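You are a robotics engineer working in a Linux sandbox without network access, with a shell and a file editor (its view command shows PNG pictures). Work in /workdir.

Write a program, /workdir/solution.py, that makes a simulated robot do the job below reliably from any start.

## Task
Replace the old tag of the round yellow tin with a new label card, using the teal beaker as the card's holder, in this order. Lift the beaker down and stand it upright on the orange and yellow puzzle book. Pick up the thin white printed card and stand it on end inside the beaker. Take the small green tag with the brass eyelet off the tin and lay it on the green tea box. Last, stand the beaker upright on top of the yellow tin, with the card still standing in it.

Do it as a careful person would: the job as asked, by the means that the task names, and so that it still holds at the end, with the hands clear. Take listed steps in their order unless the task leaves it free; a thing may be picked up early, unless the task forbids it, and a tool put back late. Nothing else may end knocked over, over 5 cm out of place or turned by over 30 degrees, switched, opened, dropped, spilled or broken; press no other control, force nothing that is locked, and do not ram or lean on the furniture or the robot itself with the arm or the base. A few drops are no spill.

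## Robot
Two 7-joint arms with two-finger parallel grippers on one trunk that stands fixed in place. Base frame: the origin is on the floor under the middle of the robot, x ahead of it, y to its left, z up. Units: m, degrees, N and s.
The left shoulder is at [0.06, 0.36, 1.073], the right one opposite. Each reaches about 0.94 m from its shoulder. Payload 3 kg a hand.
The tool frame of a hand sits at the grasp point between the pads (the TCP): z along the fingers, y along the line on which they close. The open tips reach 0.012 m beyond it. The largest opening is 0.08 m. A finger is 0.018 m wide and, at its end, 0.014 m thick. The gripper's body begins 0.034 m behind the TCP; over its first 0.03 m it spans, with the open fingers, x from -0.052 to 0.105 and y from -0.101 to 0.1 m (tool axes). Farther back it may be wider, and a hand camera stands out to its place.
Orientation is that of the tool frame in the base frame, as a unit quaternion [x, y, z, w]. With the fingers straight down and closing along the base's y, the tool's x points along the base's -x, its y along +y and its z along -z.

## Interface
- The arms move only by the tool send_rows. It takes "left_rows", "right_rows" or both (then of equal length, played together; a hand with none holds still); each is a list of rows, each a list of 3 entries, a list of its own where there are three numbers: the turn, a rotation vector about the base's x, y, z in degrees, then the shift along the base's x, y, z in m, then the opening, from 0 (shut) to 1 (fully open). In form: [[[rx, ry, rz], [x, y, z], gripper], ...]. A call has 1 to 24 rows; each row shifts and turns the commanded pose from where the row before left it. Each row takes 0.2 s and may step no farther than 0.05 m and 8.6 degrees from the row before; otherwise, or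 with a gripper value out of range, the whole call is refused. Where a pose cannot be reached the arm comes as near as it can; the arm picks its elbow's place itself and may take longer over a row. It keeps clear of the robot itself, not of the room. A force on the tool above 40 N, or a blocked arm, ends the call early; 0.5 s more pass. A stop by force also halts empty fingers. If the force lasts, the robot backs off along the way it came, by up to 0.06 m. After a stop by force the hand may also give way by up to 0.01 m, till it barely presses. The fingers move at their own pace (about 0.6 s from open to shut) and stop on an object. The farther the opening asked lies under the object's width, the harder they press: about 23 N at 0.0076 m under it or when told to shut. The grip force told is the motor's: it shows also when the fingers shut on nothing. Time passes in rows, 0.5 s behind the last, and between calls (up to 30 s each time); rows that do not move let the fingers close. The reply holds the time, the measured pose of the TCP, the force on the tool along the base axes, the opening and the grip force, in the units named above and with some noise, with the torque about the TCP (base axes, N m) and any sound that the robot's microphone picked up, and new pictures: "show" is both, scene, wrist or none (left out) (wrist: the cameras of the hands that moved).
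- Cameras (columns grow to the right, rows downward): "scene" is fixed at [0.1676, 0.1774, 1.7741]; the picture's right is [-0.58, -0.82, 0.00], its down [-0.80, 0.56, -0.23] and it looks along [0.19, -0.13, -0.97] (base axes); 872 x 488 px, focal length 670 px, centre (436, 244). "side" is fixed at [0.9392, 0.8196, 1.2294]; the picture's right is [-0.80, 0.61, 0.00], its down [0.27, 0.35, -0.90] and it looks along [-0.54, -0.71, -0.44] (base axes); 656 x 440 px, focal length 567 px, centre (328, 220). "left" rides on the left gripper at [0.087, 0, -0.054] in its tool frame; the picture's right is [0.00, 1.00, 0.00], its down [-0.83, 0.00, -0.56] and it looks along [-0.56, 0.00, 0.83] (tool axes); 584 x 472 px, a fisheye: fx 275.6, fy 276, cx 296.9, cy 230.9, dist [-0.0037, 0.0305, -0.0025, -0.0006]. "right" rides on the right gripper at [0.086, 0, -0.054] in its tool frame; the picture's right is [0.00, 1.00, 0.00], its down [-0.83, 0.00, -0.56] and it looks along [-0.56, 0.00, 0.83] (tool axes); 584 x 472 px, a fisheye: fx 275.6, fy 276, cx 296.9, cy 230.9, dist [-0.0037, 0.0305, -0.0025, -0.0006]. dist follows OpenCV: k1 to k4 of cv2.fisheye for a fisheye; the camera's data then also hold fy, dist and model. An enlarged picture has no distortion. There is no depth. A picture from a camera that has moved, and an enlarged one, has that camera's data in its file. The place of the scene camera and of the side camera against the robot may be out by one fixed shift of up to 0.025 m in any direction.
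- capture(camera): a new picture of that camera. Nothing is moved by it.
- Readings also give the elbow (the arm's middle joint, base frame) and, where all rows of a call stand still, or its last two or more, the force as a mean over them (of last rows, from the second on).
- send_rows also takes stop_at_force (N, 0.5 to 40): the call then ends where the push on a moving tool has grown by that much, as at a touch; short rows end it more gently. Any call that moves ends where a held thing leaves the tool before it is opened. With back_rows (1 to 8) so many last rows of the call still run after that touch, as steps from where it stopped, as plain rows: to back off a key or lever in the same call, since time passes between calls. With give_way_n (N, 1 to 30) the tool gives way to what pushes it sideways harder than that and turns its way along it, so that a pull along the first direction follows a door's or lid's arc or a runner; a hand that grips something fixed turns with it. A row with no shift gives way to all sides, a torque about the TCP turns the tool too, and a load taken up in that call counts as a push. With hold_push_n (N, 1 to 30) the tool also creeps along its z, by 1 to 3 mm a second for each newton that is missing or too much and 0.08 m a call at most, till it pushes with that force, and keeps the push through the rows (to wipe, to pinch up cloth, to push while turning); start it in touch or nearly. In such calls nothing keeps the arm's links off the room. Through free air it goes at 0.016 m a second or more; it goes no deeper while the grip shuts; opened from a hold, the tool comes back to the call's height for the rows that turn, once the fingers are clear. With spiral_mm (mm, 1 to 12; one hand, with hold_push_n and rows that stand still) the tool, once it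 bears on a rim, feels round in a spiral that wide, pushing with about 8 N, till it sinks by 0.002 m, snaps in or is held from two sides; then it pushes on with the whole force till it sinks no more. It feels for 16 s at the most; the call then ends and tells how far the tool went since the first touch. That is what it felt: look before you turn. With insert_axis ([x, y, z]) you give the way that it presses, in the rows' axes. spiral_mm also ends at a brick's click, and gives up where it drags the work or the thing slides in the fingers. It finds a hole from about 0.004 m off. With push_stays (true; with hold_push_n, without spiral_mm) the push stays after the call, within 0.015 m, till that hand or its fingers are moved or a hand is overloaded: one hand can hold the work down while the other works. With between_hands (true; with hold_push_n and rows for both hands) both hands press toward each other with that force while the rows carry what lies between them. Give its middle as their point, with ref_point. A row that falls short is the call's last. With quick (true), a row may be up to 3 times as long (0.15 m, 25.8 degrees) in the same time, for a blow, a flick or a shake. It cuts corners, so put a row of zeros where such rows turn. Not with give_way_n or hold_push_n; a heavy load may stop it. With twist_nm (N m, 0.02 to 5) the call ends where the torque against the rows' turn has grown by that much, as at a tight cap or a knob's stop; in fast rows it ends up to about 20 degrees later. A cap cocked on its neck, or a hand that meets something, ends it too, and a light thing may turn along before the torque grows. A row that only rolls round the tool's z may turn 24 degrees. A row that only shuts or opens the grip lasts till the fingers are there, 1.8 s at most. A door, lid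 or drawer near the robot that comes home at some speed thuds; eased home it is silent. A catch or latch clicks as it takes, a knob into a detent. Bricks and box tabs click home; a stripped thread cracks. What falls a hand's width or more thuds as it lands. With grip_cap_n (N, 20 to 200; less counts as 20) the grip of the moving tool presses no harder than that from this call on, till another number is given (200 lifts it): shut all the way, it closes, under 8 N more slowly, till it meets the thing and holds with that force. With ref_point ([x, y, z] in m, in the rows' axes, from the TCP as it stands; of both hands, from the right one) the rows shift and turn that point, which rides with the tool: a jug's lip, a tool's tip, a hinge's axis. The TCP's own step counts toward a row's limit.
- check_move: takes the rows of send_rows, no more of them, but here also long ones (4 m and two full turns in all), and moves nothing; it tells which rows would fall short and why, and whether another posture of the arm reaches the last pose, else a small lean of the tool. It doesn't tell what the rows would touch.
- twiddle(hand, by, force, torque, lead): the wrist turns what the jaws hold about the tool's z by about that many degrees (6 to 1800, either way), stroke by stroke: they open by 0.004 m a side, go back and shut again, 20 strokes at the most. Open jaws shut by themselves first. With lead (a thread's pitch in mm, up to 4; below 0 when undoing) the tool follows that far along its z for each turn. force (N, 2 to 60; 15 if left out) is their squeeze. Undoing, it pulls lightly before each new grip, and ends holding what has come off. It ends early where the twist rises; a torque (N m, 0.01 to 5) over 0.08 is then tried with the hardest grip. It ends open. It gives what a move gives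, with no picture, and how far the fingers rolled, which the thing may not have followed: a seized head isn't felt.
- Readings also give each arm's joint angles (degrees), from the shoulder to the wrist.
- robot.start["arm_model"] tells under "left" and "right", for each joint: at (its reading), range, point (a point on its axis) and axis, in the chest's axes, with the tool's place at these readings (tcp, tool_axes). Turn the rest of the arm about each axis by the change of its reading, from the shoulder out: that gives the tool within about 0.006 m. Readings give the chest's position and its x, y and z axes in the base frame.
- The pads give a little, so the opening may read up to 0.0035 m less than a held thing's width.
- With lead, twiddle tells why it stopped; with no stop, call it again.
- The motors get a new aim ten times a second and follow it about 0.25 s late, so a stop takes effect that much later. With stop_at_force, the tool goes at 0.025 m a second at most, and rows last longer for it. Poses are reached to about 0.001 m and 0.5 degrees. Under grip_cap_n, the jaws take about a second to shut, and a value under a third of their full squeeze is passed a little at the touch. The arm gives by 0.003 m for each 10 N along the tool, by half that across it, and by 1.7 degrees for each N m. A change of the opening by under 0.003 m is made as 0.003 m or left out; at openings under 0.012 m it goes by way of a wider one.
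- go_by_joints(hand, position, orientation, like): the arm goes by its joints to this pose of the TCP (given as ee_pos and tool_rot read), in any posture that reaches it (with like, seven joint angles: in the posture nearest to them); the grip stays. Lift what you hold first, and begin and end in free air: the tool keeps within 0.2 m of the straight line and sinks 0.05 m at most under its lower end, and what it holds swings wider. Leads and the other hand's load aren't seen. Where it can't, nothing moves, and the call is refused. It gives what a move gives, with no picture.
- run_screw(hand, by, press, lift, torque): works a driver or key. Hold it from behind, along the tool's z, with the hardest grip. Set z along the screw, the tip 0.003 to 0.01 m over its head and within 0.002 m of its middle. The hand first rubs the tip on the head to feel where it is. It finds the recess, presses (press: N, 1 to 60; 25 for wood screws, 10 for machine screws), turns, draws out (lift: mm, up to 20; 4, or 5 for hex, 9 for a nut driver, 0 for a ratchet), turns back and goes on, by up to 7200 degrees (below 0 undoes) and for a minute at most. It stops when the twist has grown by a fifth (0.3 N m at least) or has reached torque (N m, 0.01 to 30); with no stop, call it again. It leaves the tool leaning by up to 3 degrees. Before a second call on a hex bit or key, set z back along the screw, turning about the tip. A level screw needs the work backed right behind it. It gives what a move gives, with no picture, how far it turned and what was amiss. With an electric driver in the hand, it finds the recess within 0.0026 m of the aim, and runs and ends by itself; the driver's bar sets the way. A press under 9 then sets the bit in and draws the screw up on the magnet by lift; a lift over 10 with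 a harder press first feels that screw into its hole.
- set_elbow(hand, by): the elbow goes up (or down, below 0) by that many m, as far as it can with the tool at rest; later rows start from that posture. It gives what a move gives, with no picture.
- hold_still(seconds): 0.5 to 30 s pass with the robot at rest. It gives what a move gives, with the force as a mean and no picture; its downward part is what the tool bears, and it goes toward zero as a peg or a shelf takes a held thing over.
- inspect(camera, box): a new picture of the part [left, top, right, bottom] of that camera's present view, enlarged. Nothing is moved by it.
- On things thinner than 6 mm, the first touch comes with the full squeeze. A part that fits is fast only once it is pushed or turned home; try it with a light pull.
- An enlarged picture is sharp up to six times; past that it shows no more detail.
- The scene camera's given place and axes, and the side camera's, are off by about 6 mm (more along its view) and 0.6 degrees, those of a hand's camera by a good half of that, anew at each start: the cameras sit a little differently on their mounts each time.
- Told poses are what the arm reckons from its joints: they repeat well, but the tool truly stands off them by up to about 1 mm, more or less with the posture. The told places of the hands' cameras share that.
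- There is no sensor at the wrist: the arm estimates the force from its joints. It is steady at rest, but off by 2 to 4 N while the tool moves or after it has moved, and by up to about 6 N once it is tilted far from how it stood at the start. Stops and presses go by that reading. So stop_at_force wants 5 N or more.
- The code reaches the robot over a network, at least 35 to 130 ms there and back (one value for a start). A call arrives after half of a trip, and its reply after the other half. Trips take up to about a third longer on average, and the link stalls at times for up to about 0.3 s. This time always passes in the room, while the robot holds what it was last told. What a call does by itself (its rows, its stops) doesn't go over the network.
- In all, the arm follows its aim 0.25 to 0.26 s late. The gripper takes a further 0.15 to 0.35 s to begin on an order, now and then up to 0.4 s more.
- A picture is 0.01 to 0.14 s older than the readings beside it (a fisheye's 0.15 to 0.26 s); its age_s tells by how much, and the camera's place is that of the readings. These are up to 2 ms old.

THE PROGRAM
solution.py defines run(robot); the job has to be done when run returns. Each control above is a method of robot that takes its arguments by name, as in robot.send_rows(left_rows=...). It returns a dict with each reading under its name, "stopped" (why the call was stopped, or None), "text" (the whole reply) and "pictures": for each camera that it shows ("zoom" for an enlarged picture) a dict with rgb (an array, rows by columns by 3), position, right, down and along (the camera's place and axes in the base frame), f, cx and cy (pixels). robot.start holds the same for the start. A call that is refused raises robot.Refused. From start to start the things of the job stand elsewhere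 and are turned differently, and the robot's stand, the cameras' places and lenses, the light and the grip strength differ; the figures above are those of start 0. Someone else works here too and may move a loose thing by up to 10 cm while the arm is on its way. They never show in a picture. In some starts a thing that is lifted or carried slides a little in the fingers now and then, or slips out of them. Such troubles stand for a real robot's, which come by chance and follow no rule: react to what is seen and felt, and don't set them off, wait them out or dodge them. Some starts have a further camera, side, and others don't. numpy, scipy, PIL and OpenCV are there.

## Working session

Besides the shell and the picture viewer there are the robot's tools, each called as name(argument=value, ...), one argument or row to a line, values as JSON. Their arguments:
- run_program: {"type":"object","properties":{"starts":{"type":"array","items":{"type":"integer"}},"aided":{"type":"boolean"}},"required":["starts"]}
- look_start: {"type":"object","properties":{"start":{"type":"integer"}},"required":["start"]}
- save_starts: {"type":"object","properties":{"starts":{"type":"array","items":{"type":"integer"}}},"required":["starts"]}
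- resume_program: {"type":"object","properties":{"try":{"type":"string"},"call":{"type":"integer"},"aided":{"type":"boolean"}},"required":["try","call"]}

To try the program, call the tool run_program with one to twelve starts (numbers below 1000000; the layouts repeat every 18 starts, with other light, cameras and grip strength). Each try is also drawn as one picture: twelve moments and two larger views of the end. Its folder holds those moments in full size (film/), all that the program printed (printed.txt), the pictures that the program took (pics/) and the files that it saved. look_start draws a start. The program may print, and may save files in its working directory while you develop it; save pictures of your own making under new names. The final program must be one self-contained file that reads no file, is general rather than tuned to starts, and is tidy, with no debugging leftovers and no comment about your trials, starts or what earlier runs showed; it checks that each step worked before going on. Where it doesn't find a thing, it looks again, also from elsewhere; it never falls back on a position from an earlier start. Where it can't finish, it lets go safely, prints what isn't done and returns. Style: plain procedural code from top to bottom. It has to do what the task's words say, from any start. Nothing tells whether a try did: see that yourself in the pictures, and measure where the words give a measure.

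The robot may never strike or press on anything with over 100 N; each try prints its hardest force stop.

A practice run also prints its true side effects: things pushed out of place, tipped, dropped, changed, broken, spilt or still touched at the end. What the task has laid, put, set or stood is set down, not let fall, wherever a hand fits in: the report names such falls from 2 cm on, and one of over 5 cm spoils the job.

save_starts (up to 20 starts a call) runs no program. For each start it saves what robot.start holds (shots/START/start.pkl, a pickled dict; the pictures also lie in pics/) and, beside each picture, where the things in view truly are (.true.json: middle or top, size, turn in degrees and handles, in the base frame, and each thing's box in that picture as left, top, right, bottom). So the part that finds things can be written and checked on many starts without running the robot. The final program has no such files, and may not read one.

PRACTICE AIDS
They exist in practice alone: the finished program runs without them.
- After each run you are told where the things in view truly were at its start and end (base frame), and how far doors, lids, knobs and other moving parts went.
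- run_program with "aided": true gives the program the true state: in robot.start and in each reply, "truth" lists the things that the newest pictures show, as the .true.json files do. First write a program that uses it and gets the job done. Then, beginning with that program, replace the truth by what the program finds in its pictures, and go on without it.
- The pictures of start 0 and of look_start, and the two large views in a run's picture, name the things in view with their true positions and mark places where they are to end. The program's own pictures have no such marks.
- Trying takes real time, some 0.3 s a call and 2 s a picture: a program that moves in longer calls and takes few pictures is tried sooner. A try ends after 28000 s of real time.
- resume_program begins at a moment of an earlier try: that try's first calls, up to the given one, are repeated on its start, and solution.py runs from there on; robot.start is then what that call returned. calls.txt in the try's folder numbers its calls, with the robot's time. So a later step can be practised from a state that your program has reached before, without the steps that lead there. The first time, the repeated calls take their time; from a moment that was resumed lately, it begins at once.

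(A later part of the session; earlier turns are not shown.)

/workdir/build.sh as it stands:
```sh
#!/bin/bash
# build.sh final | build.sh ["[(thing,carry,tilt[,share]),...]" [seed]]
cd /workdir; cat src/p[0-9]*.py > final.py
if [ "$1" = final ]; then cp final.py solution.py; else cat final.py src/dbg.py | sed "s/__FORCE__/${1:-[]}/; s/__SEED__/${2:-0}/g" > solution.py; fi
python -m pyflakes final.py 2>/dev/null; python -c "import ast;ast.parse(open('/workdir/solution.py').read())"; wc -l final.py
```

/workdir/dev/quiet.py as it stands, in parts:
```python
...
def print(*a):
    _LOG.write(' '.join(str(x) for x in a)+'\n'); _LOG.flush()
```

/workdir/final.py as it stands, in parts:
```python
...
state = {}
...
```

run_program(
  starts=[123,124,125,126,127,128,129,130,131,132,133,134],
)

```text
start 123: the program ran to its end; ended at 564 s after 202 calls; force stops 0; side effects: beaker tipped; picture: runs/043_start123/film.png
truly, at the start (base frame, m): picnic beaker middle [0.48, 0.345, 0.755], turned -90.0 degrees; puzzle book middle [0.373, -0.324, 0.634], turned -82.0 degrees; code card middle [0.53, 0.125, 0.76], turned -90.0 degrees; tarp tab with an open eyelet middle [0.745, 0.151, 0.687], turned -90.0 degrees; tea box middle [0.48, 0.345, 0.667], turned -90.0 degrees; mint tin middle [0.745, 0.151, 0.655], turned -90.0 degrees; fan rotor middle [0.821, -0.319, 0.996], turned to 0.0 degrees (shut 0.0, open 360.0); cordless fan middle [0.822, -0.313, 0.867], turned -98.0 degrees; speaker key middle [0.762, -0.065, 0.716], slid to -0.0 (shut 0.0, open 0.003); candles box middle [0.53, 0.125, 0.695], turned -90.0 degrees; snack packet middle [0.456, -0.155, 0.64], turned -65.0 degrees; portable speaker middle [0.762, -0.065, 0.672], turned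 -98.0 degrees; leather handbag middle [0.612, -0.342, 0.717], turned -140.0 degrees
truly, at the end (base frame, m): picnic beaker middle [0.529, -0.247, 0.662], turned 126.0 degrees; puzzle book middle [0.373, -0.324, 0.634], turned -82.0 degrees; code card middle [0.534, -0.244, 0.662], turned 24.0 degrees; tarp tab with an open eyelet middle [0.48, 0.346, 0.712], turned 0.0 degrees; tea box middle [0.48, 0.345, 0.667], turned -90.0 degrees; mint tin middle [0.745, 0.151, 0.655], turned -90.0 degrees
truly, parts that move: fan rotor turns from 0 (shut) to 360 (open) degrees: 0 at the start, 0 to 0 on the way, 0 at the end; speaker key slides from 0 (shut) to 3 (open) mm: -0 at the start, -0 to -0 on the way, -0 at the end; fan speed key slides from 0 (shut) to 3 (open) mm: -0 at the start, -0 to -0 on the way, -0 at the end
Trouble: the beaker is no longer in the fingers
Trouble: the beaker is no longer in the fingers
Trouble: no hand can get at the beaker
Trouble: no hand can get at the beaker
Trouble: no hand can get at the beaker
Trouble: no hand can get at the beaker
Trouble: no hand can get at the beaker
Trouble: no hand can get at the beaker
Trouble: no hand can get at the beaker
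Trouble: no hand can get at the beaker
Not done: stand the beaker on the tin

start 124: the program ran to its end; ended at 268 s after 114 calls; force stops 0; side effects: none; picture: runs/043_start124/film.png
truly, at the start (base frame, m): picnic beaker middle [0.53, 0.295, 0.755], turned -90.0 degrees; puzzle book middle [0.423, -0.374, 0.634], turned -82.0 degrees; code card middle [0.58, 0.075, 0.76], turned -90.0 degrees; tarp tab with an open eyelet middle [0.795, 0.101, 0.687], turned -90.0 degrees; tea box middle [0.53, 0.295, 0.667], turned -90.0 degrees; mint tin middle [0.795, 0.101, 0.655], turned -90.0 degrees; candles box middle [0.58, 0.075, 0.695], turned -90.0 degrees; card box middle [0.344, -0.007, 0.662], turned -115.0 degrees; snack packet middle [0.506, -0.205, 0.64], turned -65.0 degrees
truly, at the end (base frame, m): picnic beaker middle [0.797, 0.1, 0.73], turned -103.0 degrees; puzzle book middle [0.423, -0.374, 0.634], turned -82.0 degrees; code card middle [0.797, 0.1, 0.745], turned -153.0 degrees; tarp tab with an open eyelet middle [0.531, 0.295, 0.712], turned -90.0 degrees; tea box middle [0.531, 0.295, 0.667], turned -90.0 degrees; mint tin middle [0.795, 0.101, 0.655], turned -90.0 degrees
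truly, parts that move: fan speed key slides from 0 (shut) to 3 (open) mm: -0 at the start, -0 to -0 on the way, -0 at the end; speaker key slides from 0 (shut) to 3 (open) mm: -0 at the start, -0 to -0 on the way, -0 at the end; fan rotor turns from 0 (shut) to 360 (open) degrees: 0 at the start, 0 to 0 on the way, 0 at the end

start 125: the program ran to its end; ended at 243 s after 114 calls; force stops 0; side effects: none; picture: runs/043_start125/film.png
truly, at the start (base frame, m): picnic beaker middle [0.48, 0.345, 0.755], turned -90.0 degrees; puzzle book middle [0.373, -0.324, 0.634], turned -82.0 degrees; code card middle [0.53, 0.125, 0.76], turned -90.0 degrees; tarp tab with an open eyelet middle [0.745, 0.151, 0.687], turned -90.0 degrees; tea box middle [0.48, 0.345, 0.667], turned -90.0 degrees; mint tin middle [0.745, 0.151, 0.655], turned -90.0 degrees; candles box middle [0.53, 0.125, 0.695], turned -90.0 degrees; snack packet middle [0.456, -0.155, 0.64], turned -65.0 degrees; speaker key middle [0.762, -0.065, 0.716], slid to -0.0 (shut 0.0, open 0.003); fan rotor middle [0.821, -0.319, 0.996], turned to 0.0 degrees (shut 0.0, open 360.0); card box middle [0.294, 0.043, 0.662], turned -115.0 degrees; cordless fan middle [0.822, -0.313, 0.867], turned -98.0 degrees
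truly, at the end (base frame, m): picnic beaker middle [0.747, 0.151, 0.73], turned -105.0 degrees; puzzle book middle [0.373, -0.324, 0.634], turned -82.0 degrees; code card middle [0.746, 0.151, 0.735], turned 160.0 degrees; tarp tab with an open eyelet middle [0.481, 0.346, 0.712], turned 0.0 degrees; tea box middle [0.48, 0.345, 0.667], turned -90.0 degrees; mint tin middle [0.745, 0.151, 0.655], turned -90.0 degrees
truly, parts that move: speaker key slides from 0 (shut) to 3 (open) mm: -0 at the start, -0 to -0 on the way, -0 at the end; fan rotor turns from 0 (shut) to 360 (open) degrees: 0 at the start, 0 to 0 on the way, 0 at the end; fan speed key slides from 0 (shut) to 3 (open) mm: -0 at the start, -0 to -0 on the way, -0 at the end

start 126: the program ran to its end; ended at 245 s after 115 calls; force stops 0; side effects: none; picture: runs/043_start126/film.png
truly, at the start (base frame, m): picnic beaker middle [0.48, 0.445, 0.755], turned -90.0 degrees; puzzle book middle [0.373, -0.224, 0.634], turned -82.0 degrees; code card middle [0.53, 0.225, 0.76], turned -90.0 degrees; tarp tab with an open eyelet middle [0.745, 0.251, 0.687], turned -90.0 degrees; tea box middle [0.48, 0.445, 0.667], turned -90.0 degrees; mint tin middle [0.745, 0.251, 0.655], turned -90.0 degrees; fan rotor middle [0.821, -0.219, 0.996], turned to 0.0 degrees (shut 0.0, open 360.0); cordless fan middle [0.822, -0.213, 0.867], turned -98.0 degrees; speaker key middle [0.762, 0.035, 0.716], slid to -0.0 (shut 0.0, open 0.003); portable speaker middle [0.762, 0.035, 0.672], turned -98.0 degrees; candles box middle [0.53, 0.225, 0.695], turned -90.0 degrees; leather handbag middle [0.612, -0.242, 0.717], turned -140.0 degrees; fan speed key middle [0.764, -0.16, 0.667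], slid to -0.0 (shut 0.0, open 0.003); snack packet middle [0.456, -0.055, 0.64], turned -65.0 degrees
truly, at the end (base frame, m): picnic beaker middle [0.747, 0.25, 0.73], turned -111.0 degrees; puzzle book middle [0.373, -0.224, 0.634], turned -82.0 degrees; code card middle [0.747, 0.25, 0.746], turned -18.0 degrees; tarp tab with an open eyelet middle [0.48, 0.445, 0.712], turned 5.0 degrees; tea box middle [0.48, 0.445, 0.667], turned -90.0 degrees; mint tin middle [0.745, 0.251, 0.655], turned -90.0 degrees
truly, parts that move: fan rotor turns from 0 (shut) to 360 (open) degrees: 0 at the start, 0 to 0 on the way, 0 at the end; speaker key slides from 0 (shut) to 3 (open) mm: -0 at the start, -0 to -0 on the way, -0 at the end; fan speed key slides from 0 (shut) to 3 (open) mm: -0 at the start, -0 to -0 on the way, -0 at the end

start 127: the program ran to its end; ended at 251 s after 113 calls; force stops 0; side effects: none; picture: runs/043_start127/film.png
truly, at the start (base frame, m): picnic beaker middle [0.48, 0.345, 0.755], turned -90.0 degrees; puzzle book middle [0.373, -0.324, 0.634], turned -82.0 degrees; code card middle [0.53, 0.125, 0.76], turned -90.0 degrees; tarp tab with an open eyelet middle [0.745, 0.151, 0.687], turned -90.0 degrees; tea box middle [0.48, 0.345, 0.667], turned -90.0 degrees; mint tin middle [0.745, 0.151, 0.655], turned -90.0 degrees; fan rotor middle [0.821, -0.319, 0.996], turned to 0.0 degrees (shut 0.0, open 360.0); cordless fan middle [0.822, -0.314, 0.867], turned -98.0 degrees; speaker key middle [0.762, -0.066, 0.716], slid to -0.0 (shut 0.0, open 0.003); candles box middle [0.53, 0.125, 0.695], turned -90.0 degrees; portable speaker middle [0.762, -0.066, 0.672], turned -98.0 degrees
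truly, at the end (base frame, m): picnic beaker middle [0.747, 0.15, 0.73], turned -105.0 degrees; puzzle book middle [0.373, -0.324, 0.634], turned -82.0 degrees; code card middle [0.746, 0.149, 0.735], turned -132.0 degrees; tarp tab with an open eyelet middle [0.481, 0.345, 0.712], turned -90.0 degrees; tea box middle [0.48, 0.345, 0.667], turned -90.0 degrees; mint tin middle [0.745, 0.151, 0.655], turned -90.0 degrees
truly, parts that move: fan rotor turns from 0 (shut) to 360 (open) degrees: 0 at the start, 0 to 0 on the way, 0 at the end; speaker key slides from 0 (shut) to 3 (open) mm: -0 at the start, -0 to -0 on the way, -0 at the end; fan speed key slides from 0 (shut) to 3 (open) mm: -0 at the start, -0 to -0 on the way, -0 at the end

start 128: the program ran to its end; ended at 252 s after 113 calls; force stops 0; side effects: none; picture: runs/043_start128/film.png
truly, at the start (base frame, m): picnic beaker middle [0.48, 0.345, 0.755], turned -90.0 degrees; puzzle book middle [0.373, -0.324, 0.634], turned -82.0 degrees; code card middle [0.53, 0.125, 0.76], turned -90.0 degrees; tarp tab with an open eyelet middle [0.745, 0.151, 0.687], turned -90.0 degrees; tea box middle [0.48, 0.345, 0.667], turned -90.0 degrees; mint tin middle [0.745, 0.151, 0.655], turned -90.0 degrees; candles box middle [0.53, 0.125, 0.695], turned -90.0 degrees; card box middle [0.294, 0.043, 0.662], turned -115.0 degrees; snack packet middle [0.456, -0.155, 0.64], turned -65.0 degrees
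truly, at the end (base frame, m): picnic beaker middle [0.747, 0.151, 0.73], turned -105.0 degrees; puzzle book middle [0.373, -0.324, 0.634], turned -82.0 degrees; code card middle [0.746, 0.152, 0.738], turned 26.0 degrees; tarp tab with an open eyelet middle [0.482, 0.346, 0.712], turned -90.0 degrees; tea box middle [0.48, 0.345, 0.667], turned -90.0 degrees; mint tin middle [0.745, 0.151, 0.655], turned -90.0 degrees
truly, parts that move: fan rotor turns from 0 (shut) to 360 (open) degrees: 0 at the start, 0 to 0 on the way, 0 at the end; fan speed key slides from 0 (shut) to 3 (open) mm: -0 at the start, -0 to -0 on the way, -0 at the end; speaker key slides from 0 (shut) to 3 (open) mm: -0 at the start, -0 to -0 on the way, -0 at the end

start 129: the program ran to its end; ended at 249 s after 114 calls; force stops 0; side effects: none; picture: runs/043_start129/film.png
truly, at the start (base frame, m): picnic beaker middle [0.48, 0.345, 0.755], turned -90.0 degrees; puzzle book middle [0.373, -0.324, 0.634], turned -82.0 degrees; code card middle [0.53, 0.125, 0.76], turned -90.0 degrees; tarp tab with an open eyelet middle [0.745, 0.151, 0.687], turned -90.0 degrees; tea box middle [0.48, 0.345, 0.667], turned -90.0 degrees; mint tin middle [0.745, 0.151, 0.655], turned -90.0 degrees; candles box middle [0.53, 0.125, 0.695], turned -90.0 degrees
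truly, at the end (base frame, m): picnic beaker middle [0.746, 0.15, 0.73], turned -105.0 degrees; puzzle book middle [0.373, -0.324, 0.634], turned -82.0 degrees; code card middle [0.746, 0.15, 0.735], turned -112.0 degrees; tarp tab with an open eyelet middle [0.481, 0.346, 0.712], turned 1.0 degrees; tea box middle [0.48, 0.345, 0.667], turned -90.0 degrees; mint tin middle [0.745, 0.151, 0.655], turned -90.0 degrees
truly, parts that move: fan rotor turns from 0 (shut) to 360 (open) degrees: 0 at the start, 0 to 0 on the way, 0 at the end; fan speed key slides from 0 (shut) to 3 (open) mm: -0 at the start, -0 to -0 on the way, -0 at the end; speaker key slides from 0 (shut) to 3 (open) mm: -0 at the start, -0 to -0 on the way, -0 at the end

start 130: the program ran to its end; ended at 253 s after 113 calls; force stops 0; side effects: none; picture: runs/043_start130/film.png
truly, at the start (base frame, m): picnic beaker middle [0.48, 0.345, 0.755], turned -90.0 degrees; puzzle book middle [0.373, -0.324, 0.634], turned -82.0 degrees; code card middle [0.53, 0.125, 0.76], turned -90.0 degrees; tarp tab with an open eyelet middle [0.745, 0.151, 0.687], turned -90.0 degrees; tea box middle [0.48, 0.345, 0.667], turned -90.0 degrees; mint tin middle [0.745, 0.151, 0.655], turned -90.0 degrees
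truly, at the end (base frame, m): picnic beaker middle [0.748, 0.151, 0.73], turned -105.0 degrees; puzzle book middle [0.373, -0.324, 0.634], turned -82.0 degrees; code card middle [0.748, 0.151, 0.735], turned 58.0 degrees; tarp tab with an open eyelet middle [0.481, 0.344, 0.712], turned -87.0 degrees; tea box middle [0.481, 0.345, 0.667], turned -90.0 degrees; mint tin middle [0.745, 0.151, 0.655], turned -90.0 degrees
truly, parts that move: fan rotor turns from 0 (shut) to 360 (open) degrees: 0 at the start, 0 to 0 on the way, 0 at the end; fan speed key slides from 0 (shut) to 3 (open) mm: -0 at the start, -0 to -0 on the way, -0 at the end; speaker key slides from 0 (shut) to 3 (open) mm: -0 at the start, -0 to -0 on the way, -0 at the end

start 131: the program ran to its end; ended at 251 s after 113 calls; force stops 0; side effects: none; picture: runs/043_start131/film.png
truly, at the start (base frame, m): picnic beaker middle [0.53, 0.395, 0.755], turned -90.0 degrees; puzzle book middle [0.423, -0.274, 0.634], turned -82.0 degrees; code card middle [0.58, 0.175, 0.76], turned -90.0 degrees; tarp tab with an open eyelet middle [0.795, 0.201, 0.687], turned -90.0 degrees; tea box middle [0.53, 0.395, 0.667], turned -90.0 degrees; mint tin middle [0.795, 0.201, 0.655], turned -90.0 degrees; snack packet middle [0.506, -0.105, 0.64], turned -65.0 degrees; candles box middle [0.58, 0.175, 0.695], turned -90.0 degrees; card box middle [0.344, 0.093, 0.662], turned -115.0 degrees; fan rotor middle [0.871, -0.269, 0.996], turned to 0.0 degrees (shut 0.0, open 360.0)
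truly, at the end (base frame, m): picnic beaker middle [0.796, 0.201, 0.73], turned -107.0 degrees; puzzle book middle [0.423, -0.274, 0.634], turned -82.0 degrees; code card middle [0.797, 0.202, 0.735], turned 59.0 degrees; tarp tab with an open eyelet middle [0.531, 0.395, 0.712], turned -91.0 degrees; tea box middle [0.531, 0.395, 0.667], turned -90.0 degrees; mint tin middle [0.795, 0.201, 0.655], turned -90.0 degrees
truly, parts that move: fan rotor turns from 0 (shut) to 360 (open) degrees: 0 at the start, 0 to 0 on the way, 0 at the end; fan speed key slides from 0 (shut) to 3 (open) mm: -0 at the start, -0 to -0 on the way, -0 at the end; speaker key slides from 0 (shut) to 3 (open) mm: -0 at the start, -0 to -0 on the way, -0 at the end

start 132: the program ran to its end; ended at 246 s after 114 calls; force stops 0; side effects: none; picture: runs/043_start132/film.png
truly, at the start (base frame, m): picnic beaker middle [0.48, 0.395, 0.755], turned -90.0 degrees; puzzle book middle [0.373, -0.274, 0.634], turned -82.0 degrees; code card middle [0.53, 0.175, 0.76], turned -90.0 degrees; tarp tab with an open eyelet middle [0.745, 0.201, 0.687], turned -90.0 degrees; tea box middle [0.48, 0.395, 0.667], turned -90.0 degrees; mint tin middle [0.745, 0.201, 0.655], turned -90.0 degrees; fan rotor middle [0.821, -0.269, 0.996], turned to 0.0 degrees (shut 0.0, open 360.0); cordless fan middle [0.822, -0.263, 0.867], turned -98.0 degrees
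truly, at the end (base frame, m): picnic beaker middle [0.747, 0.201, 0.73], turned -108.0 degrees; puzzle book middle [0.373, -0.274, 0.634], turned -82.0 degrees; code card middle [0.747, 0.202, 0.741], turned 31.0 degrees; tarp tab with an open eyelet middle [0.48, 0.397, 0.712], turned 1.0 degrees; tea box middle [0.48, 0.395, 0.667], turned -90.0 degrees; mint tin middle [0.745, 0.201, 0.655], turned -90.0 degrees
truly, parts that move: fan rotor turns from 0 (shut) to 360 (open) degrees: 0 at the start, 0 to 0 on the way, 0 at the end; fan speed key slides from 0 (shut) to 3 (open) mm: -0 at the start, -0 to -0 on the way, -0 at the end; speaker key slides from 0 (shut) to 3 (open) mm: -0 at the start, -0 to -0 on the way, -0 at the end

start 133: the program ran to its end; ended at 250 s after 113 calls; force stops 0; side effects: none; picture: runs/043_start133/film.png
truly, at the start (base frame, m): picnic beaker middle [0.48, 0.295, 0.755], turned -90.0 degrees; puzzle book middle [0.373, -0.374, 0.634], turned -82.0 degrees; code card middle [0.53, 0.075, 0.76], turned -90.0 degrees; tarp tab with an open eyelet middle [0.745, 0.101, 0.687], turned -90.0 degrees; tea box middle [0.48, 0.295, 0.667], turned -90.0 degrees; mint tin middle [0.745, 0.101, 0.655], turned -90.0 degrees; fan rotor middle [0.821, -0.369, 0.996], turned to 0.0 degrees (shut 0.0, open 360.0); cordless fan middle [0.822, -0.364, 0.867], turned -98.0 degrees; speaker key middle [0.762, -0.116, 0.716], slid to -0.0 (shut 0.0, open 0.003); candles box middle [0.53, 0.075, 0.695], turned -90.0 degrees; snack packet middle [0.456, -0.205, 0.64], turned -65.0 degrees; portable speaker middle [0.762, -0.116, 0.672], turned -98.0 degrees; leather handbag middle [0.612, -0.393, 0.717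], turned -140.0 degrees
truly, at the end (base frame, m): picnic beaker middle [0.747, 0.1, 0.73], turned -101.0 degrees; puzzle book middle [0.373, -0.374, 0.634], turned -82.0 degrees; code card middle [0.746, 0.102, 0.735], turned 107.0 degrees; tarp tab with an open eyelet middle [0.482, 0.295, 0.712], turned -89.0 degrees; tea box middle [0.48, 0.295, 0.667], turned -90.0 degrees; mint tin middle [0.745, 0.101, 0.655], turned -90.0 degrees
truly, parts that move: fan rotor turns from 0 (shut) to 360 (open) degrees: 0 at the start, 0 to 0 on the way, 0 at the end; speaker key slides from 0 (shut) to 3 (open) mm: -0 at the start, -0 to -0 on the way, -0 at the end; fan speed key slides from 0 (shut) to 3 (open) mm: -0 at the start, -0 to -0 on the way, -0 at the end

start 134: the program ran to its end; ended at 260 s after 114 calls; force stops 0; side effects: none; picture: runs/043_start134/film.png
truly, at the start (base frame, m): picnic beaker middle [0.53, 0.295, 0.755], turned -90.0 degrees; puzzle book middle [0.423, -0.374, 0.634], turned -82.0 degrees; code card middle [0.58, 0.075, 0.76], turned -90.0 degrees; tarp tab with an open eyelet middle [0.795, 0.101, 0.687], turned -90.0 degrees; tea box middle [0.53, 0.295, 0.667], turned -90.0 degrees; mint tin middle [0.795, 0.101, 0.655], turned -90.0 degrees; fan rotor middle [0.871, -0.369, 0.996], turned to 0.0 degrees (shut 0.0, open 360.0); cordless fan middle [0.872, -0.364, 0.867], turned -98.0 degrees; speaker key middle [0.812, -0.116, 0.716], slid to -0.0 (shut 0.0, open 0.003); snack packet middle [0.506, -0.205, 0.64], turned -65.0 degrees; leather handbag middle [0.662, -0.393, 0.717], turned -140.0 degrees
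truly, at the end (base frame, m): picnic beaker middle [0.795, 0.1, 0.73], turned -101.0 degrees; puzzle book middle [0.423, -0.374, 0.634], turned -82.0 degrees; code card middle [0.796, 0.099, 0.747], turned -101.0 degrees; tarp tab with an open eyelet middle [0.531, 0.299, 0.712], turned -90.0 degrees; tea box middle [0.53, 0.295, 0.667], turned -90.0 degrees; mint tin middle [0.795, 0.1, 0.655], turned -90.0 degrees
truly, parts that move: fan rotor turns from 0 (shut) to 360 (open) degrees: 0 at the start, 0 to 0 on the way, 0 at the end; speaker key slides from 0 (shut) to 3 (open) mm: -0 at the start, -0 to -0 on the way, -0 at the end; fan speed key slides from 0 (shut) to 3 (open) mm: -0 at the start, -0 to -0 on the way, -0 at the end
```

View /workdir/runs/043_start123/film.png

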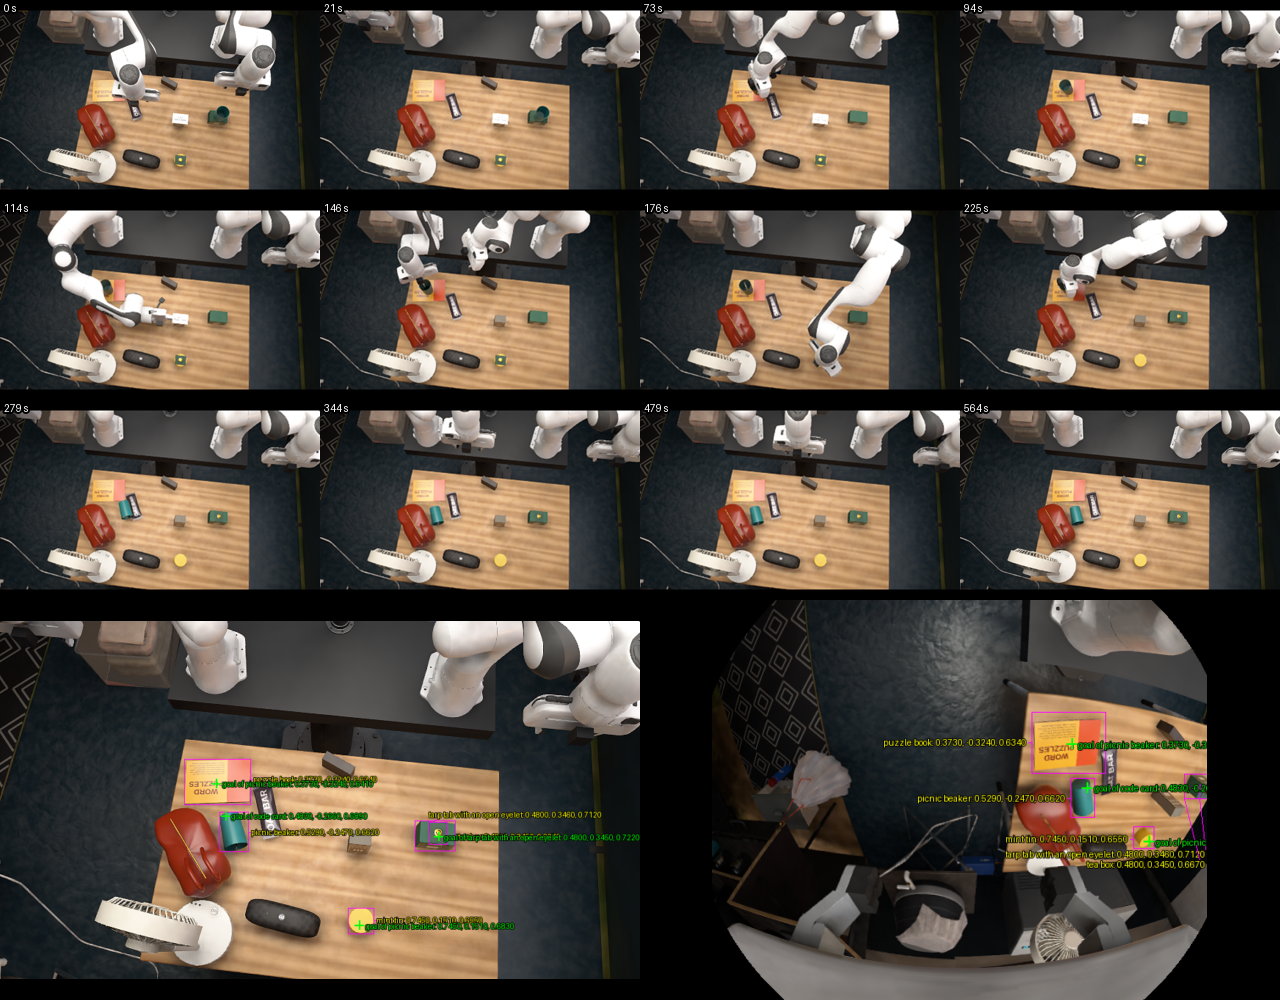

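```bash
cd /workdir; sed -n 84,150p runs/043_start123/calls.txt | tr '\n' ';'; echo; ls runs/043_start123/pics | grep png | tr '\n' ' '; echo; sed -n '/first_reachable . beaker/,$p' runs/042_start122/log.txt | awk -F'[][]' '$2>186 && $2<210' | cut -c1-260
```

```text
84 187.0 s send_rows;85 190.6 s send_rows;86 191.8 s send_rows;87 193.6 s send_rows;88 197.6 s send_rows;89 198.9 s send_rows;90 200.1 s send_rows;91 201.4 s send_rows;92 203.3 s send_rows;93 205.8 s go_by_joints;94 206.2 s check_move;95 207.4 s send_rows;96 212.8 s send_rows;97 215.0 s send_rows;98 216.3 s send_rows;99 217.6 s send_rows;100 218.8 s send_rows;101 219.8 s send_rows;102 222.8 s send_rows;103 224.6 s send_rows;104 225.6 s send_rows;105 227.3 s send_rows;106 228.5 s send_rows;107 229.9 s send_rows;108 231.7 s send_rows;109 234.6 s go_by_joints;110 238.5 s send_rows;111 239.7 s send_rows;112 242.1 s send_rows;113 243.5 s send_rows;114 246.9 s send_rows;115 248.2 s send_rows;116 250.0 s go_by_joints;117 251.6 s go_by_joints;118 278.9 s check_move;119 279.0 s check_move;120 279.1 s check_move;121 279.3 s check_move;122 279.4 s check_move;123 279.5 s check_move;124 279.6 s check_move;125 280.4 s send_rows;126 285.8 s send_rows;127 286.9 s send_rows;128 288.2 s send_rows;129 289.9 s send_rows;130 291.1 s send_rows;131 292.3 s send_rows;132 295.4 s send_rows;133 297.1 s send_rows;134 299.0 s send_rows;135 300.2 s send_rows;136 301.6 s send_rows;137 303.3 s send_rows;138 306.6 s go_by_joints;139 310.1 s send_rows;140 311.3 s send_rows;141 313.5 s send_rows;142 314.7 s send_rows;143 317.9 s send_rows;144 319.2 s send_rows;145 321.1 s go_by_joints;146 322.4 s go_by_joints;147 343.7 s send_rows;148 344.9 s send_rows;149 347.3 s send_rows;150 348.5 s send_rows;
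000_left.png 000_right.png 000_scene.png 000_side.png 005_left.png 005_right.png 007_left.png 007_right.png 010_left.png 010_right.png 019_left.png 022_left.png 031_left.png 037_left.png 047_right.png 052_right.png 069_right.png 072_left.png 078_right.png 080_left.png 087_right.png 098_left.png 100_left.png 107_left.png 113_left.png 121_left.png 123_left.png 136_left.png 136_right.png 138_left.png 138_right.png 140_left.png 140_right.png 155_left.png 157_left.png 168_left.png 168_right.png 171_left.png 171_right.png 173_left.png 173_right.png 178_left.png 178_right.png 180_left.png 180_right.png 182_left.png 182_right.png 187_left.png 187_right.png 189_left.png 189_right.png 191_left.png 191_right.png 196_left.png 196_right.png 198_left.png 198_right.png 200_left.png 200_right.png 205_left.png 205_right.png 207_left.png 207_right.png 209_left.png 209_right.png 214_left.png 214_right.png 216_left.png 216_right.png 218_left.png 218_right.png 223_left.png 223_right.png 225_left.png 225_right.png 227_left.png 227_right.png 232_left.png 232_right.png 234_left.png 234_right.png 236_left.png 236_right.png 
[ 187.1] park left right  -> None at [0.3496 0.4994 1.1501] q [-21, -44, -3, 146, -2, 78, -23] F [0.0, -0.1, -2.9] o 0.0298 8.6s
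[ 187.1] clearing beaker 0.15 .  -> [0.65   0.36   0.6301]  0.0s
[ 187.1] clearing beaker 0.15 .  -> [ 0.42   -0.01    0.6301]  0.0s
[ 187.1] first_reachable . beaker  -> plan left cost 0.17 (0, 20) 0   1.1s
[ 187.1] park right  -> None at [ 0.2502 -0.6199  1.15  ] q [-49, -44, -4, 146, -3, 78, -51] F [0.4, 0.5, -0.5] o 0.0074 0.0s
[ 188.9] set_grip left 0.08  -> 0.0797  2.9s
[ 196.4] travel left [ 0.3722 -0.3267  0.8761] z[ 0.14 -0.31 -0.94]y[0.91 0.41 0.  ]  -> None at [ 0.3722 -0.3259  0.8749] q [38, 48, 32, 91, -41, 32, 24] F [0.4, 1.2, -0.7] o 0.0797 17.9s
[ 197.5] VIEW 20 left
[ 197.5] search beaker . . . {'last': {'axes': array([[ 9.99987774e-01, -4.94497090e-03, -7.61080182e-06],
[ 197.5] locate beaker . 0.6891447476684204  -> True [ 0.3729 -0.3256  0.6891] yaw -0.0 lean 0.0 s 0.71 0.1s
[ 198.9] move left [ 0.3729 -0.3256  0.7711] z[ 0.14 -0.31 -0.94]y[0.91 0.42 0.  ]  -> False at [ 0.3735 -0.3263  0.7716] q [43, 59, 25, 86, -45, 24, 27] F [1.8, 2.6, -0.3] o 0.0797 3.4s
[ 200.1] VIEW 21 left
[ 200.1] search beaker . . . {'last': {'axes': array([[ 9.99999672e-01,  7.83300457e-04, -2.04934324e-04],
[ 200.1] locate beaker . 0.6891447476684204  -> True [ 0.3731 -0.3256  0.6891] yaw -4.1 lean 0.0 s 0.82 0.1s
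[ 201.1] move left [ 0.3731 -0.3256  0.7711] z[ 0.14 -0.31 -0.94]y[0.91 0.42 0.  ]  -> False at [ 0.3726 -0.3254  0.7712] q [43, 58, 25, 86, -45, 24, 28] F [1.0, 2.0, -0.7] o 0.0797 1.8s
[ 204.0] move left [ 0.3731 -0.3256  0.7261] z[ 0.14 -0.31 -0.94]y[0.91 0.42 0.  ] {'step': 0.004, 'feel': 8} -> False at [ 0.3728 -0.3258  0.7254] q [45, 64, 23, 82, -48, 22, 29] F [1.3, 0.0, 0.5] o 0.0797 4.8s
[ 205.7] set_grip left 0  -> 0.0694  3.7s
[ 205.7] take_hold left beaker  -> None  0.0s
[ 206.5] move left [ 0.3726 -0.3258  0.7503]  -> False at [ 0.3727 -0.3251  0.7496] q [43, 61, 25, 84, -47, 23, 28] F [0.9, 1.0, -0.7] o 0.0694 2.1s
[ 206.5] STOP call 97 stopped in row 5 (left hand): the held thing left the tool; the commanded pose is now the measured one
[ 208.3] PRINT Trouble: the beaker is no longer in the fingers
[ 209.5] set_grip left 0.012  -> 0.012  3.8s
```

```bash
cd /workdir; cp solution.py solution_run043.py; for f in runs/*/log.txt; do if grep -q "no longer in the fingers" $f; then echo "$f: $(grep -c FORCED $f) forced; $(grep -E 'PRINT' $f | sed 's/PRINT Trouble://' | cut -c1-60 | head -4 | tr '\n' ';')"; fi; done | cut -c1-260; ls -d runs/*/ | wc -l
cat > solution.py <<'EOF'
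import numpy as np
def run(robot):
    s = robot.start
    for h in ("left",):
        print(h, s.get(h+"_ee_pos"), s.get(h+"_tool_rot"), s.get(h+"_opening"), s.get(h+"_wrist_force"), s.get(h+"_grip_force"))
    for cam in ("left","scene"):
        r = robot.capture(camera=cam)
        for t in r.get("truth") or []:
            if t["name"] in ("picnic beaker","leather handbag","snack packet","code card"):
                print(t)
EOF
```

```text
runs/022_start9/log.txt: 1 forced; [  73.0]  forced slip;[ 146.7]  the beaker had to be laid in the open first;[ 308.7]  the tag is no longer in the fingers;
runs/024_start13/log.txt: 1 forced; [  69.5]  forced slip;[ 137.1]  the beaker had to be laid in the open first;[ 190.7]  the beaker is no longer in the fingers;[ 243.1]  the beaker is no longer in the fingers;
runs/026_start12/log.txt: 1 forced; [ 165.0]  the tag is no longer in the fingers;[ 264.8]  forced slip;[ 328.9]  the tin is not where it was;
runs/028_start9/log.txt: 1 forced; [ 115.0]  forced slip;[ 356.0]  the card is no longer in the fingers;[ 399.7]  the card is not to be seen in the beaker;[ 442.9]  the card is not to be seen in the beaker;
runs/032_start63/log.txt: 0 forced; [ 175.1]  the tag is no longer in the fingers;
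runs/033_start5/log.txt: 8 forced; [  74.6]  the beaker is no longer in the fingers;[ 192.7]  the beaker is not where it was;
runs/040_start100/log.txt: 0 forced; [ 181.1]  the tag is no longer in the fingers;
runs/042_start112/log.txt: 0 forced; [ 174.0]  the tag is no longer in the fingers;
runs/042_start122/log.txt: 0 forced; [ 208.3]  the beaker is no longer in the fingers;[ 295.1]  the beaker had to be put in the open first;
175
```

resume_program(
  try="043_start123",
  call=133,
  aided=true,
)

```text
start 123: the program ran to its end; ended at 297 s after 2 calls; force stops 0; side effects: beaker tipped; beaker is still touched; snack packet is still touched; code card does not stay where it was left; picture: runs/044_start123/film.png
truly, at the start (base frame, m): picnic beaker middle [0.48, 0.345, 0.755], turned -90.0 degrees; puzzle book middle [0.373, -0.324, 0.634], turned -82.0 degrees; code card middle [0.53, 0.125, 0.76], turned -90.0 degrees; tarp tab with an open eyelet middle [0.745, 0.151, 0.687], turned -90.0 degrees; tea box middle [0.48, 0.345, 0.667], turned -90.0 degrees; mint tin middle [0.745, 0.151, 0.655], turned -90.0 degrees; fan rotor middle [0.821, -0.319, 0.996], turned to 0.0 degrees (shut 0.0, open 360.0); cordless fan middle [0.822, -0.313, 0.867], turned -98.0 degrees; speaker key middle [0.762, -0.065, 0.716], slid to -0.0 (shut 0.0, open 0.003); candles box middle [0.53, 0.125, 0.695], turned -90.0 degrees; snack packet middle [0.456, -0.155, 0.64], turned -65.0 degrees; portable speaker middle [0.762, -0.065, 0.672], turned -98.0 degrees; leather handbag middle [0.612, -0.342, 0.717], turned -140.0 degrees
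truly, at the end (base frame, m): picnic beaker middle [0.489, -0.201, 0.662], turned 114.0 degrees; puzzle book middle [0.373, -0.324, 0.634], turned -82.0 degrees; code card middle [0.494, -0.199, 0.662], turned 24.0 degrees; tarp tab with an open eyelet middle [0.48, 0.346, 0.712], turned 0.0 degrees; tea box middle [0.48, 0.345, 0.667], turned -90.0 degrees; mint tin middle [0.745, 0.151, 0.655], turned -90.0 degrees; snack packet middle [0.453, -0.156, 0.643], turned -71.0 degrees; leather handbag middle [0.612, -0.342, 0.717], turned -140.0 degrees; fan speed key middle [0.764, -0.26, 0.667], slid to -0.0 (shut 0.0, open 0.003); low bamboo table middle [0.58, 0.045, 0.316], turned -90.0 degrees; portable speaker middle [0.762, -0.065, 0.672], turned -98.0 degrees; speaker key middle [0.762, -0.065, 0.716], slid to -0.0 (shut 0.0, open 0.003); candles box middle [0.53, 0.125, 0.695], turned -90.0 degrees; card box middle [0.294, 0.043, 0.662], turned -115.0 degrees; cordless fan middle [0.822, -0.313, 0.867], turned -98.0 degrees
truly, parts that move: fan rotor turns from 0 (shut) to 360 (open) degrees: 0 at the start, 0 to 0 on the way, 0 at the end; speaker key slides from 0 (shut) to 3 (open) mm: -0 at the start, -0 to -0 on the way, -0 at the end; fan speed key slides from 0 (shut) to 3 (open) mm: -0 at the start, -0 to -0 on the way, -0 at the end
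left [0.5244, -0.1836, 0.6676] [0.949, 0.14, -0.23, 0.163] 0.069 [1.9, 1.1, 0.3] 33.7
{'name': 'picnic beaker', 'centre': [0.489, -0.201, 0.662], 'size': [0.07, 0.068, 0.1], 'yaw': 114.0, 'tilt': 87, 'foot_top_z': [0.617, 0.707]}
{'name': 'code card', 'centre': [0.494, -0.199, 0.662], 'size': [0.085, 0.055, 0.001], 'yaw': 24.0, 'tilt': 164, 'foot_top_z': [0.653, 0.671]}
{'name': 'snack packet', 'centre': [0.453, -0.156, 0.643], 'size': [0.06, 0.17, 0.02], 'yaw': -71.0, 'tilt': 6, 'foot_top_z': [0.623, 0.663]}
{'name': 'leather handbag', 'centre': [0.612, -0.342, 0.717], 'size': [0.265, 0.147, 0.174], 'yaw': -140.0, 'tilt': 0, 'foot_top_z': [0.63, 0.804]}
{'name': 'picnic beaker', 'centre': [0.489, -0.201, 0.662], 'size': [0.07, 0.068, 0.1], 'yaw': 114.0, 'tilt': 87, 'foot_top_z': [0.617, 0.707]}
{'name': 'code card', 'centre': [0.494, -0.199, 0.662], 'size': [0.085, 0.055, 0.001], 'yaw': 24.0, 'tilt': 164, 'foot_top_z': [0.653, 0.671]}
{'name': 'snack packet', 'centre': [0.453, -0.156, 0.643], 'size': [0.06, 0.17, 0.02], 'yaw': -71.0, 'tilt': 6, 'foot_top_z': [0.623, 0.663]}
{'name': 'leather handbag', 'centre': [0.612, -0.342, 0.717], 'size': [0.265, 0.147, 0.174], 'yaw': -140.0, 'tilt': 0, 'foot_top_z': [0.63, 0.804]}
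```

```bash
cd /workdir; sed -i 's/^    for cam in ("left","scene"):/    print(s.get("stopped"), s.get("text","")[:200])\n    for cam in ("left",):/' solution.py; cat solution.py
```

```text
import numpy as np
def run(robot):
    s = robot.start
    for h in ("left",):
        print(h, s.get(h+"_ee_pos"), s.get(h+"_tool_rot"), s.get(h+"_opening"), s.get(h+"_wrist_force"), s.get(h+"_grip_force"))
    print(s.get("stopped"), s.get("text","")[:200])
    for cam in ("left",):
        r = robot.capture(camera=cam)
        for t in r.get("truth") or []:
            if t["name"] in ("picnic beaker","leather handbag","snack packet","code card"):
                print(t)
```

resume_program(
  try="043_start123",
  call=134,
  aided=true,
)

```text
start 123: the program ran to its end; ended at 299 s after 1 calls; force stops 0; side effects: beaker tipped; picture: runs/045_start123/film.png
truly, at the start (base frame, m): picnic beaker middle [0.48, 0.345, 0.755], turned -90.0 degrees; puzzle book middle [0.373, -0.324, 0.634], turned -82.0 degrees; code card middle [0.53, 0.125, 0.76], turned -90.0 degrees; tarp tab with an open eyelet middle [0.745, 0.151, 0.687], turned -90.0 degrees; tea box middle [0.48, 0.345, 0.667], turned -90.0 degrees; mint tin middle [0.745, 0.151, 0.655], turned -90.0 degrees; fan rotor middle [0.821, -0.319, 0.996], turned to 0.0 degrees (shut 0.0, open 360.0); cordless fan middle [0.822, -0.313, 0.867], turned -98.0 degrees; speaker key middle [0.762, -0.065, 0.716], slid to -0.0 (shut 0.0, open 0.003); candles box middle [0.53, 0.125, 0.695], turned -90.0 degrees; snack packet middle [0.456, -0.155, 0.64], turned -65.0 degrees; portable speaker middle [0.762, -0.065, 0.672], turned -98.0 degrees; leather handbag middle [0.612, -0.342, 0.717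], turned -140.0 degrees
truly, at the end (base frame, m): picnic beaker middle [0.537, -0.244, 0.662], turned 124.0 degrees; puzzle book middle [0.373, -0.324, 0.634], turned -82.0 degrees; code card middle [0.541, -0.24, 0.662], turned 24.0 degrees; tarp tab with an open eyelet middle [0.48, 0.346, 0.712], turned 0.0 degrees; tea box middle [0.48, 0.345, 0.667], turned -90.0 degrees; mint tin middle [0.745, 0.151, 0.655], turned -90.0 degrees; snack packet middle [0.451, -0.157, 0.64], turned -70.0 degrees; leather handbag middle [0.612, -0.342, 0.717], turned -140.0 degrees; speaker key middle [0.762, -0.065, 0.716], slid to -0.0 (shut 0.0, open 0.003); fan speed key middle [0.764, -0.26, 0.667], slid to -0.0 (shut 0.0, open 0.003); portable speaker middle [0.762, -0.065, 0.672], turned -98.0 degrees; low bamboo table middle [0.58, 0.045, 0.316], turned -90.0 degrees; candles box middle [0.53, 0.125, 0.695], turned -90.0 degrees; cordless fan middle [0.822, -0.313, 0.867], turned -98.0 degrees; card box middle [0.294, 0.043, 0.662], turned -115.0 degrees; fan rotor middle [0.821, -0.319, 0.996], turned to 0.0 degrees (shut 0.0, open 360.0)
truly, parts that move: fan rotor turns from 0 (shut) to 360 (open) degrees: 0 at the start, 0 to 0 on the way, 0 at the end; speaker key slides from 0 (shut) to 3 (open) mm: -0 at the start, -0 to -0 on the way, -0 at the end; fan speed key slides from 0 (shut) to 3 (open) mm: -0 at the start, -0 to -0 on the way, -0 at the end
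left [0.5242, -0.1839, 0.7902] [0.948, 0.14, -0.233, 0.164] 0.0 [2.0, -0.8, 0.1] 25.8
stopped in row 5 (left hand): the held thing left the tool; the commanded pose is now the measured one time_s: 298.8
left_ee_pos: [0.5242, -0.1839, 0.7902]
left_tool_rot: [0.948, 0.14, -0.233, 0.164]
left_wrist_force: [2.0, -0.8, 0.1]
left_moment: [-0.08, 0.06, -0.09]
left_opening: 0.0
left_grip_force:
{'name': 'picnic beaker', 'centre': [0.537, -0.245, 0.662], 'size': [0.07, 0.068, 0.1], 'yaw': 128.0, 'tilt': 87, 'foot_top_z': [0.619, 0.705]}
{'name': 'code card', 'centre': [0.541, -0.242, 0.662], 'size': [0.085, 0.055, 0.001], 'yaw': 24.0, 'tilt': 100, 'foot_top_z': [0.633, 0.691]}
{'name': 'snack packet', 'centre': [0.451, -0.157, 0.64], 'size': [0.06, 0.17, 0.02], 'yaw': -70.0, 'tilt': 0, 'foot_top_z': [0.63, 0.65]}
{'name': 'leather handbag', 'centre': [0.612, -0.342, 0.717], 'size': [0.265, 0.147, 0.174], 'yaw': -140.0, 'tilt': 0, 'foot_top_z': [0.63, 0.804]}
```

```bash
cd /workdir; cat >> src/dbg.py <<'EOF'
# resumed late in a try: the first three steps count as done
_survey=survey
def survey(n):
    _survey(n)
    if n==0 and state['robot'].start['time_s']>200:
        state['done'].update({'book','card','tag'})
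        if _ONLY_SURVEY: raise SystemExit
_ONLY_SURVEY=False
EOF
./build.sh; sed -i 's/^_ONLY_SURVEY=False/_ONLY_SURVEY=True/; s/raise SystemExit/raise ValueError("stop")/' solution.py; cat ed.py; cat lv.py; cat cl.sh
```

```text
1405 final.py
def sub(p,*pairs):
    p='/workdir/src/'+p; s=open(p).read()
    for a,b in pairs:
        assert s.count(a)==1,(a,s.count(a)); s=s.replace(a,b)
    open(p,'w').write(s)
import pickle,numpy as np,cv2,sys
from PIL import Image
exec(open('/workdir/src/p0_head.py').read()); exec(open('/workdir/src/p1_see.py').read()); exec(open('/workdir/src/p2_move.py').read())
def load(run):
    V=pickle.load(open(f'/workdir/runs/{run}/views.pkl','rb'))
    for v in V:
        if 'rgb' in v and 'told axes' not in v: v['told axes']=v['axes']
    c=V[[i for i,v in enumerate(V) if 'survey' in v][0]]['survey']; state['cameras']=c['cameras']; state['table']=c['table']
    if isinstance(c['cameras']['left'],tuple):
        import os
        f=f'/workdir/runs/{run}/cal.pkl'
        if not os.path.exists(f): state['cameras']={}; calibrate([dict(v) for v in V[:6]]); pickle.dump((state['cameras'],state['table']),open(f,'wb'))
        state['cameras'],state['table']=pickle.load(open(f,'rb'))
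    return V
def dv(V,i): return develop(dict(V[i]))
def draw(view,name,pose,img=None,col=(255,0,0)):
    img=view['rgb'].copy() if img is None else img
    for corners,_ in PARTS[name]:
        p,_=outline(view,corners@pose['axes'].T+pose['middle'],90)
        for u in project(view,p): cv2.circle(img,(int(round(u[0])),int(round(u[1]))),1,col,-1)
    return img
def mont(out,imgs,cols=3,scale=1.0):
    imgs=[np.dstack([(i*255).astype(np.uint8)]*3) if i.ndim==2 else i for i in imgs]
    h,w=imgs[0].shape[:2]; rows=-(-len(imgs)//cols); M=np.zeros((rows*h,cols*w,3),np.uint8)
    for k,i in enumerate(imgs): M[k//cols*h:k//cols*h+h,k%cols*w:k%cols*w+w]=cv2.resize(i,(w,h))
    Image.fromarray(cv2.resize(M,None,fx=scale,fy=scale,interpolation=cv2.INTER_AREA)).save(out)
def mapimg(h,table=0.63,z=5):
    im=cv2.applyColorMap(np.clip((h-table)/0.24*255,0,255).astype(np.uint8),cv2.COLORMAP_TURBO)[:,:,::-1]
    im=np.ascontiguousarray(im[15:100,35:160][::-1,::-1]); return cv2.resize(im,None,fx=z,fy=z,interpolation=cv2.INTER_NEAREST)
def mappx(p,z=5): return int((159.5-(p[1]+0.9)*100)*z),int((99.5-p[0]*100)*z)
#!/bin/bash
# cl.sh dir from to : compact log between times
awk -v a=$2 -v b=$3 '{t=substr($0,2,6)+0} /^\[/ && t>=a && t<=b' /workdir/runs/$1/log.txt | grep -vE "^\[.{6}\] (search|VIEW|park|clearing)" | sed -E 's/ q \[[^]]*\]//; s/z\[[^]]*\]y\[[^]]*\]//; s/ [0-9.]+s$//; s/ +/ /g' | cut -c1-${4:-150}
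```

resume_program(
  try="043_start123",
  call=138,
  aided=true,
)

```text
start 123: the program ran to its end; ended at 323 s after 8 calls; force stops 0; side effects: beaker tipped; beaker was dropped, not set down; picture: runs/046_start123/film.png
truly, at the start (base frame, m): picnic beaker middle [0.48, 0.345, 0.755], turned -90.0 degrees; puzzle book middle [0.373, -0.324, 0.634], turned -82.0 degrees; code card middle [0.53, 0.125, 0.76], turned -90.0 degrees; tarp tab with an open eyelet middle [0.745, 0.151, 0.687], turned -90.0 degrees; tea box middle [0.48, 0.345, 0.667], turned -90.0 degrees; mint tin middle [0.745, 0.151, 0.655], turned -90.0 degrees; fan rotor middle [0.821, -0.319, 0.996], turned to 0.0 degrees (shut 0.0, open 360.0); cordless fan middle [0.822, -0.313, 0.867], turned -98.0 degrees; speaker key middle [0.762, -0.065, 0.716], slid to -0.0 (shut 0.0, open 0.003); candles box middle [0.53, 0.125, 0.695], turned -90.0 degrees; snack packet middle [0.456, -0.155, 0.64], turned -65.0 degrees; portable speaker middle [0.762, -0.065, 0.672], turned -98.0 degrees; leather handbag middle [0.612, -0.342, 0.717], turned -140.0 degrees
truly, at the end (base frame, m): picnic beaker middle [0.333, 0.511, 0.662], turned -89.0 degrees; puzzle book middle [0.373, -0.324, 0.634], turned -82.0 degrees; code card middle [0.329, 0.51, 0.655], turned -178.0 degrees; tarp tab with an open eyelet middle [0.48, 0.346, 0.712], turned 0.0 degrees; tea box middle [0.48, 0.345, 0.667], turned -90.0 degrees; mint tin middle [0.745, 0.151, 0.655], turned -90.0 degrees
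truly, parts that move: fan rotor turns from 0 (shut) to 360 (open) degrees: 0 at the start, 0 to 0 on the way, 0 at the end; speaker key slides from 0 (shut) to 3 (open) mm: -0 at the start, -0 to -0 on the way, -0 at the end; fan speed key slides from 0 (shut) to 3 (open) mm: -0 at the start, -0 to -0 on the way, -0 at the end
CRASH     try: _run(_Robot(robot))
         ~~~~^^^^^^^^^^^^^^^
  File "solution.py", line 1380, in run
    survey(round_number)
    ~~~~~~^^^^^^^^^^^^^^
  File "solution.py", line 1514, in survey
    if _ONLY_SURVEY: raise ValueError("stop")
                     ^^^^^^^^^^^^^^^^^^^^^^^^
ValueError: stop
```

resume_program(
  try="043_start123",
  call=109,
  aided=true,
)

```text
start 123: the program ran to its end; ended at 253 s after 8 calls; force stops 0; side effects: beaker tipped; picture: runs/047_start123/film.png
truly, at the start (base frame, m): picnic beaker middle [0.48, 0.345, 0.755], turned -90.0 degrees; puzzle book middle [0.373, -0.324, 0.634], turned -82.0 degrees; code card middle [0.53, 0.125, 0.76], turned -90.0 degrees; tarp tab with an open eyelet middle [0.745, 0.151, 0.687], turned -90.0 degrees; tea box middle [0.48, 0.345, 0.667], turned -90.0 degrees; mint tin middle [0.745, 0.151, 0.655], turned -90.0 degrees; fan rotor middle [0.821, -0.319, 0.996], turned to 0.0 degrees (shut 0.0, open 360.0); cordless fan middle [0.822, -0.313, 0.867], turned -98.0 degrees; speaker key middle [0.762, -0.065, 0.716], slid to -0.0 (shut 0.0, open 0.003); candles box middle [0.53, 0.125, 0.695], turned -90.0 degrees; snack packet middle [0.456, -0.155, 0.64], turned -65.0 degrees; portable speaker middle [0.762, -0.065, 0.672], turned -98.0 degrees; leather handbag middle [0.612, -0.342, 0.717], turned -140.0 degrees
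truly, at the end (base frame, m): picnic beaker middle [0.489, -0.2, 0.662], turned 112.0 degrees; puzzle book middle [0.373, -0.324, 0.634], turned -82.0 degrees; code card middle [0.493, -0.198, 0.662], turned 22.0 degrees; tarp tab with an open eyelet middle [0.48, 0.346, 0.712], turned 0.0 degrees; tea box middle [0.48, 0.345, 0.667], turned -90.0 degrees; mint tin middle [0.745, 0.151, 0.655], turned -90.0 degrees
truly, parts that move: fan rotor turns from 0 (shut) to 360 (open) degrees: 0 at the start, 0 to 0 on the way, 0 at the end; speaker key slides from 0 (shut) to 3 (open) mm: -0 at the start, -0 to -0 on the way, -0 at the end; fan speed key slides from 0 (shut) to 3 (open) mm: -0 at the start, -0 to -0 on the way, -0 at the end
CRASH     try: _run(_Robot(robot))
         ~~~~^^^^^^^^^^^^^^^
  File "solution.py", line 1380, in run
    survey(round_number)
    ~~~~~~^^^^^^^^^^^^^^
  File "solution.py", line 1514, in survey
    if _ONLY_SURVEY: raise ValueError("stop")
                     ^^^^^^^^^^^^^^^^^^^^^^^^
ValueError: stop
```

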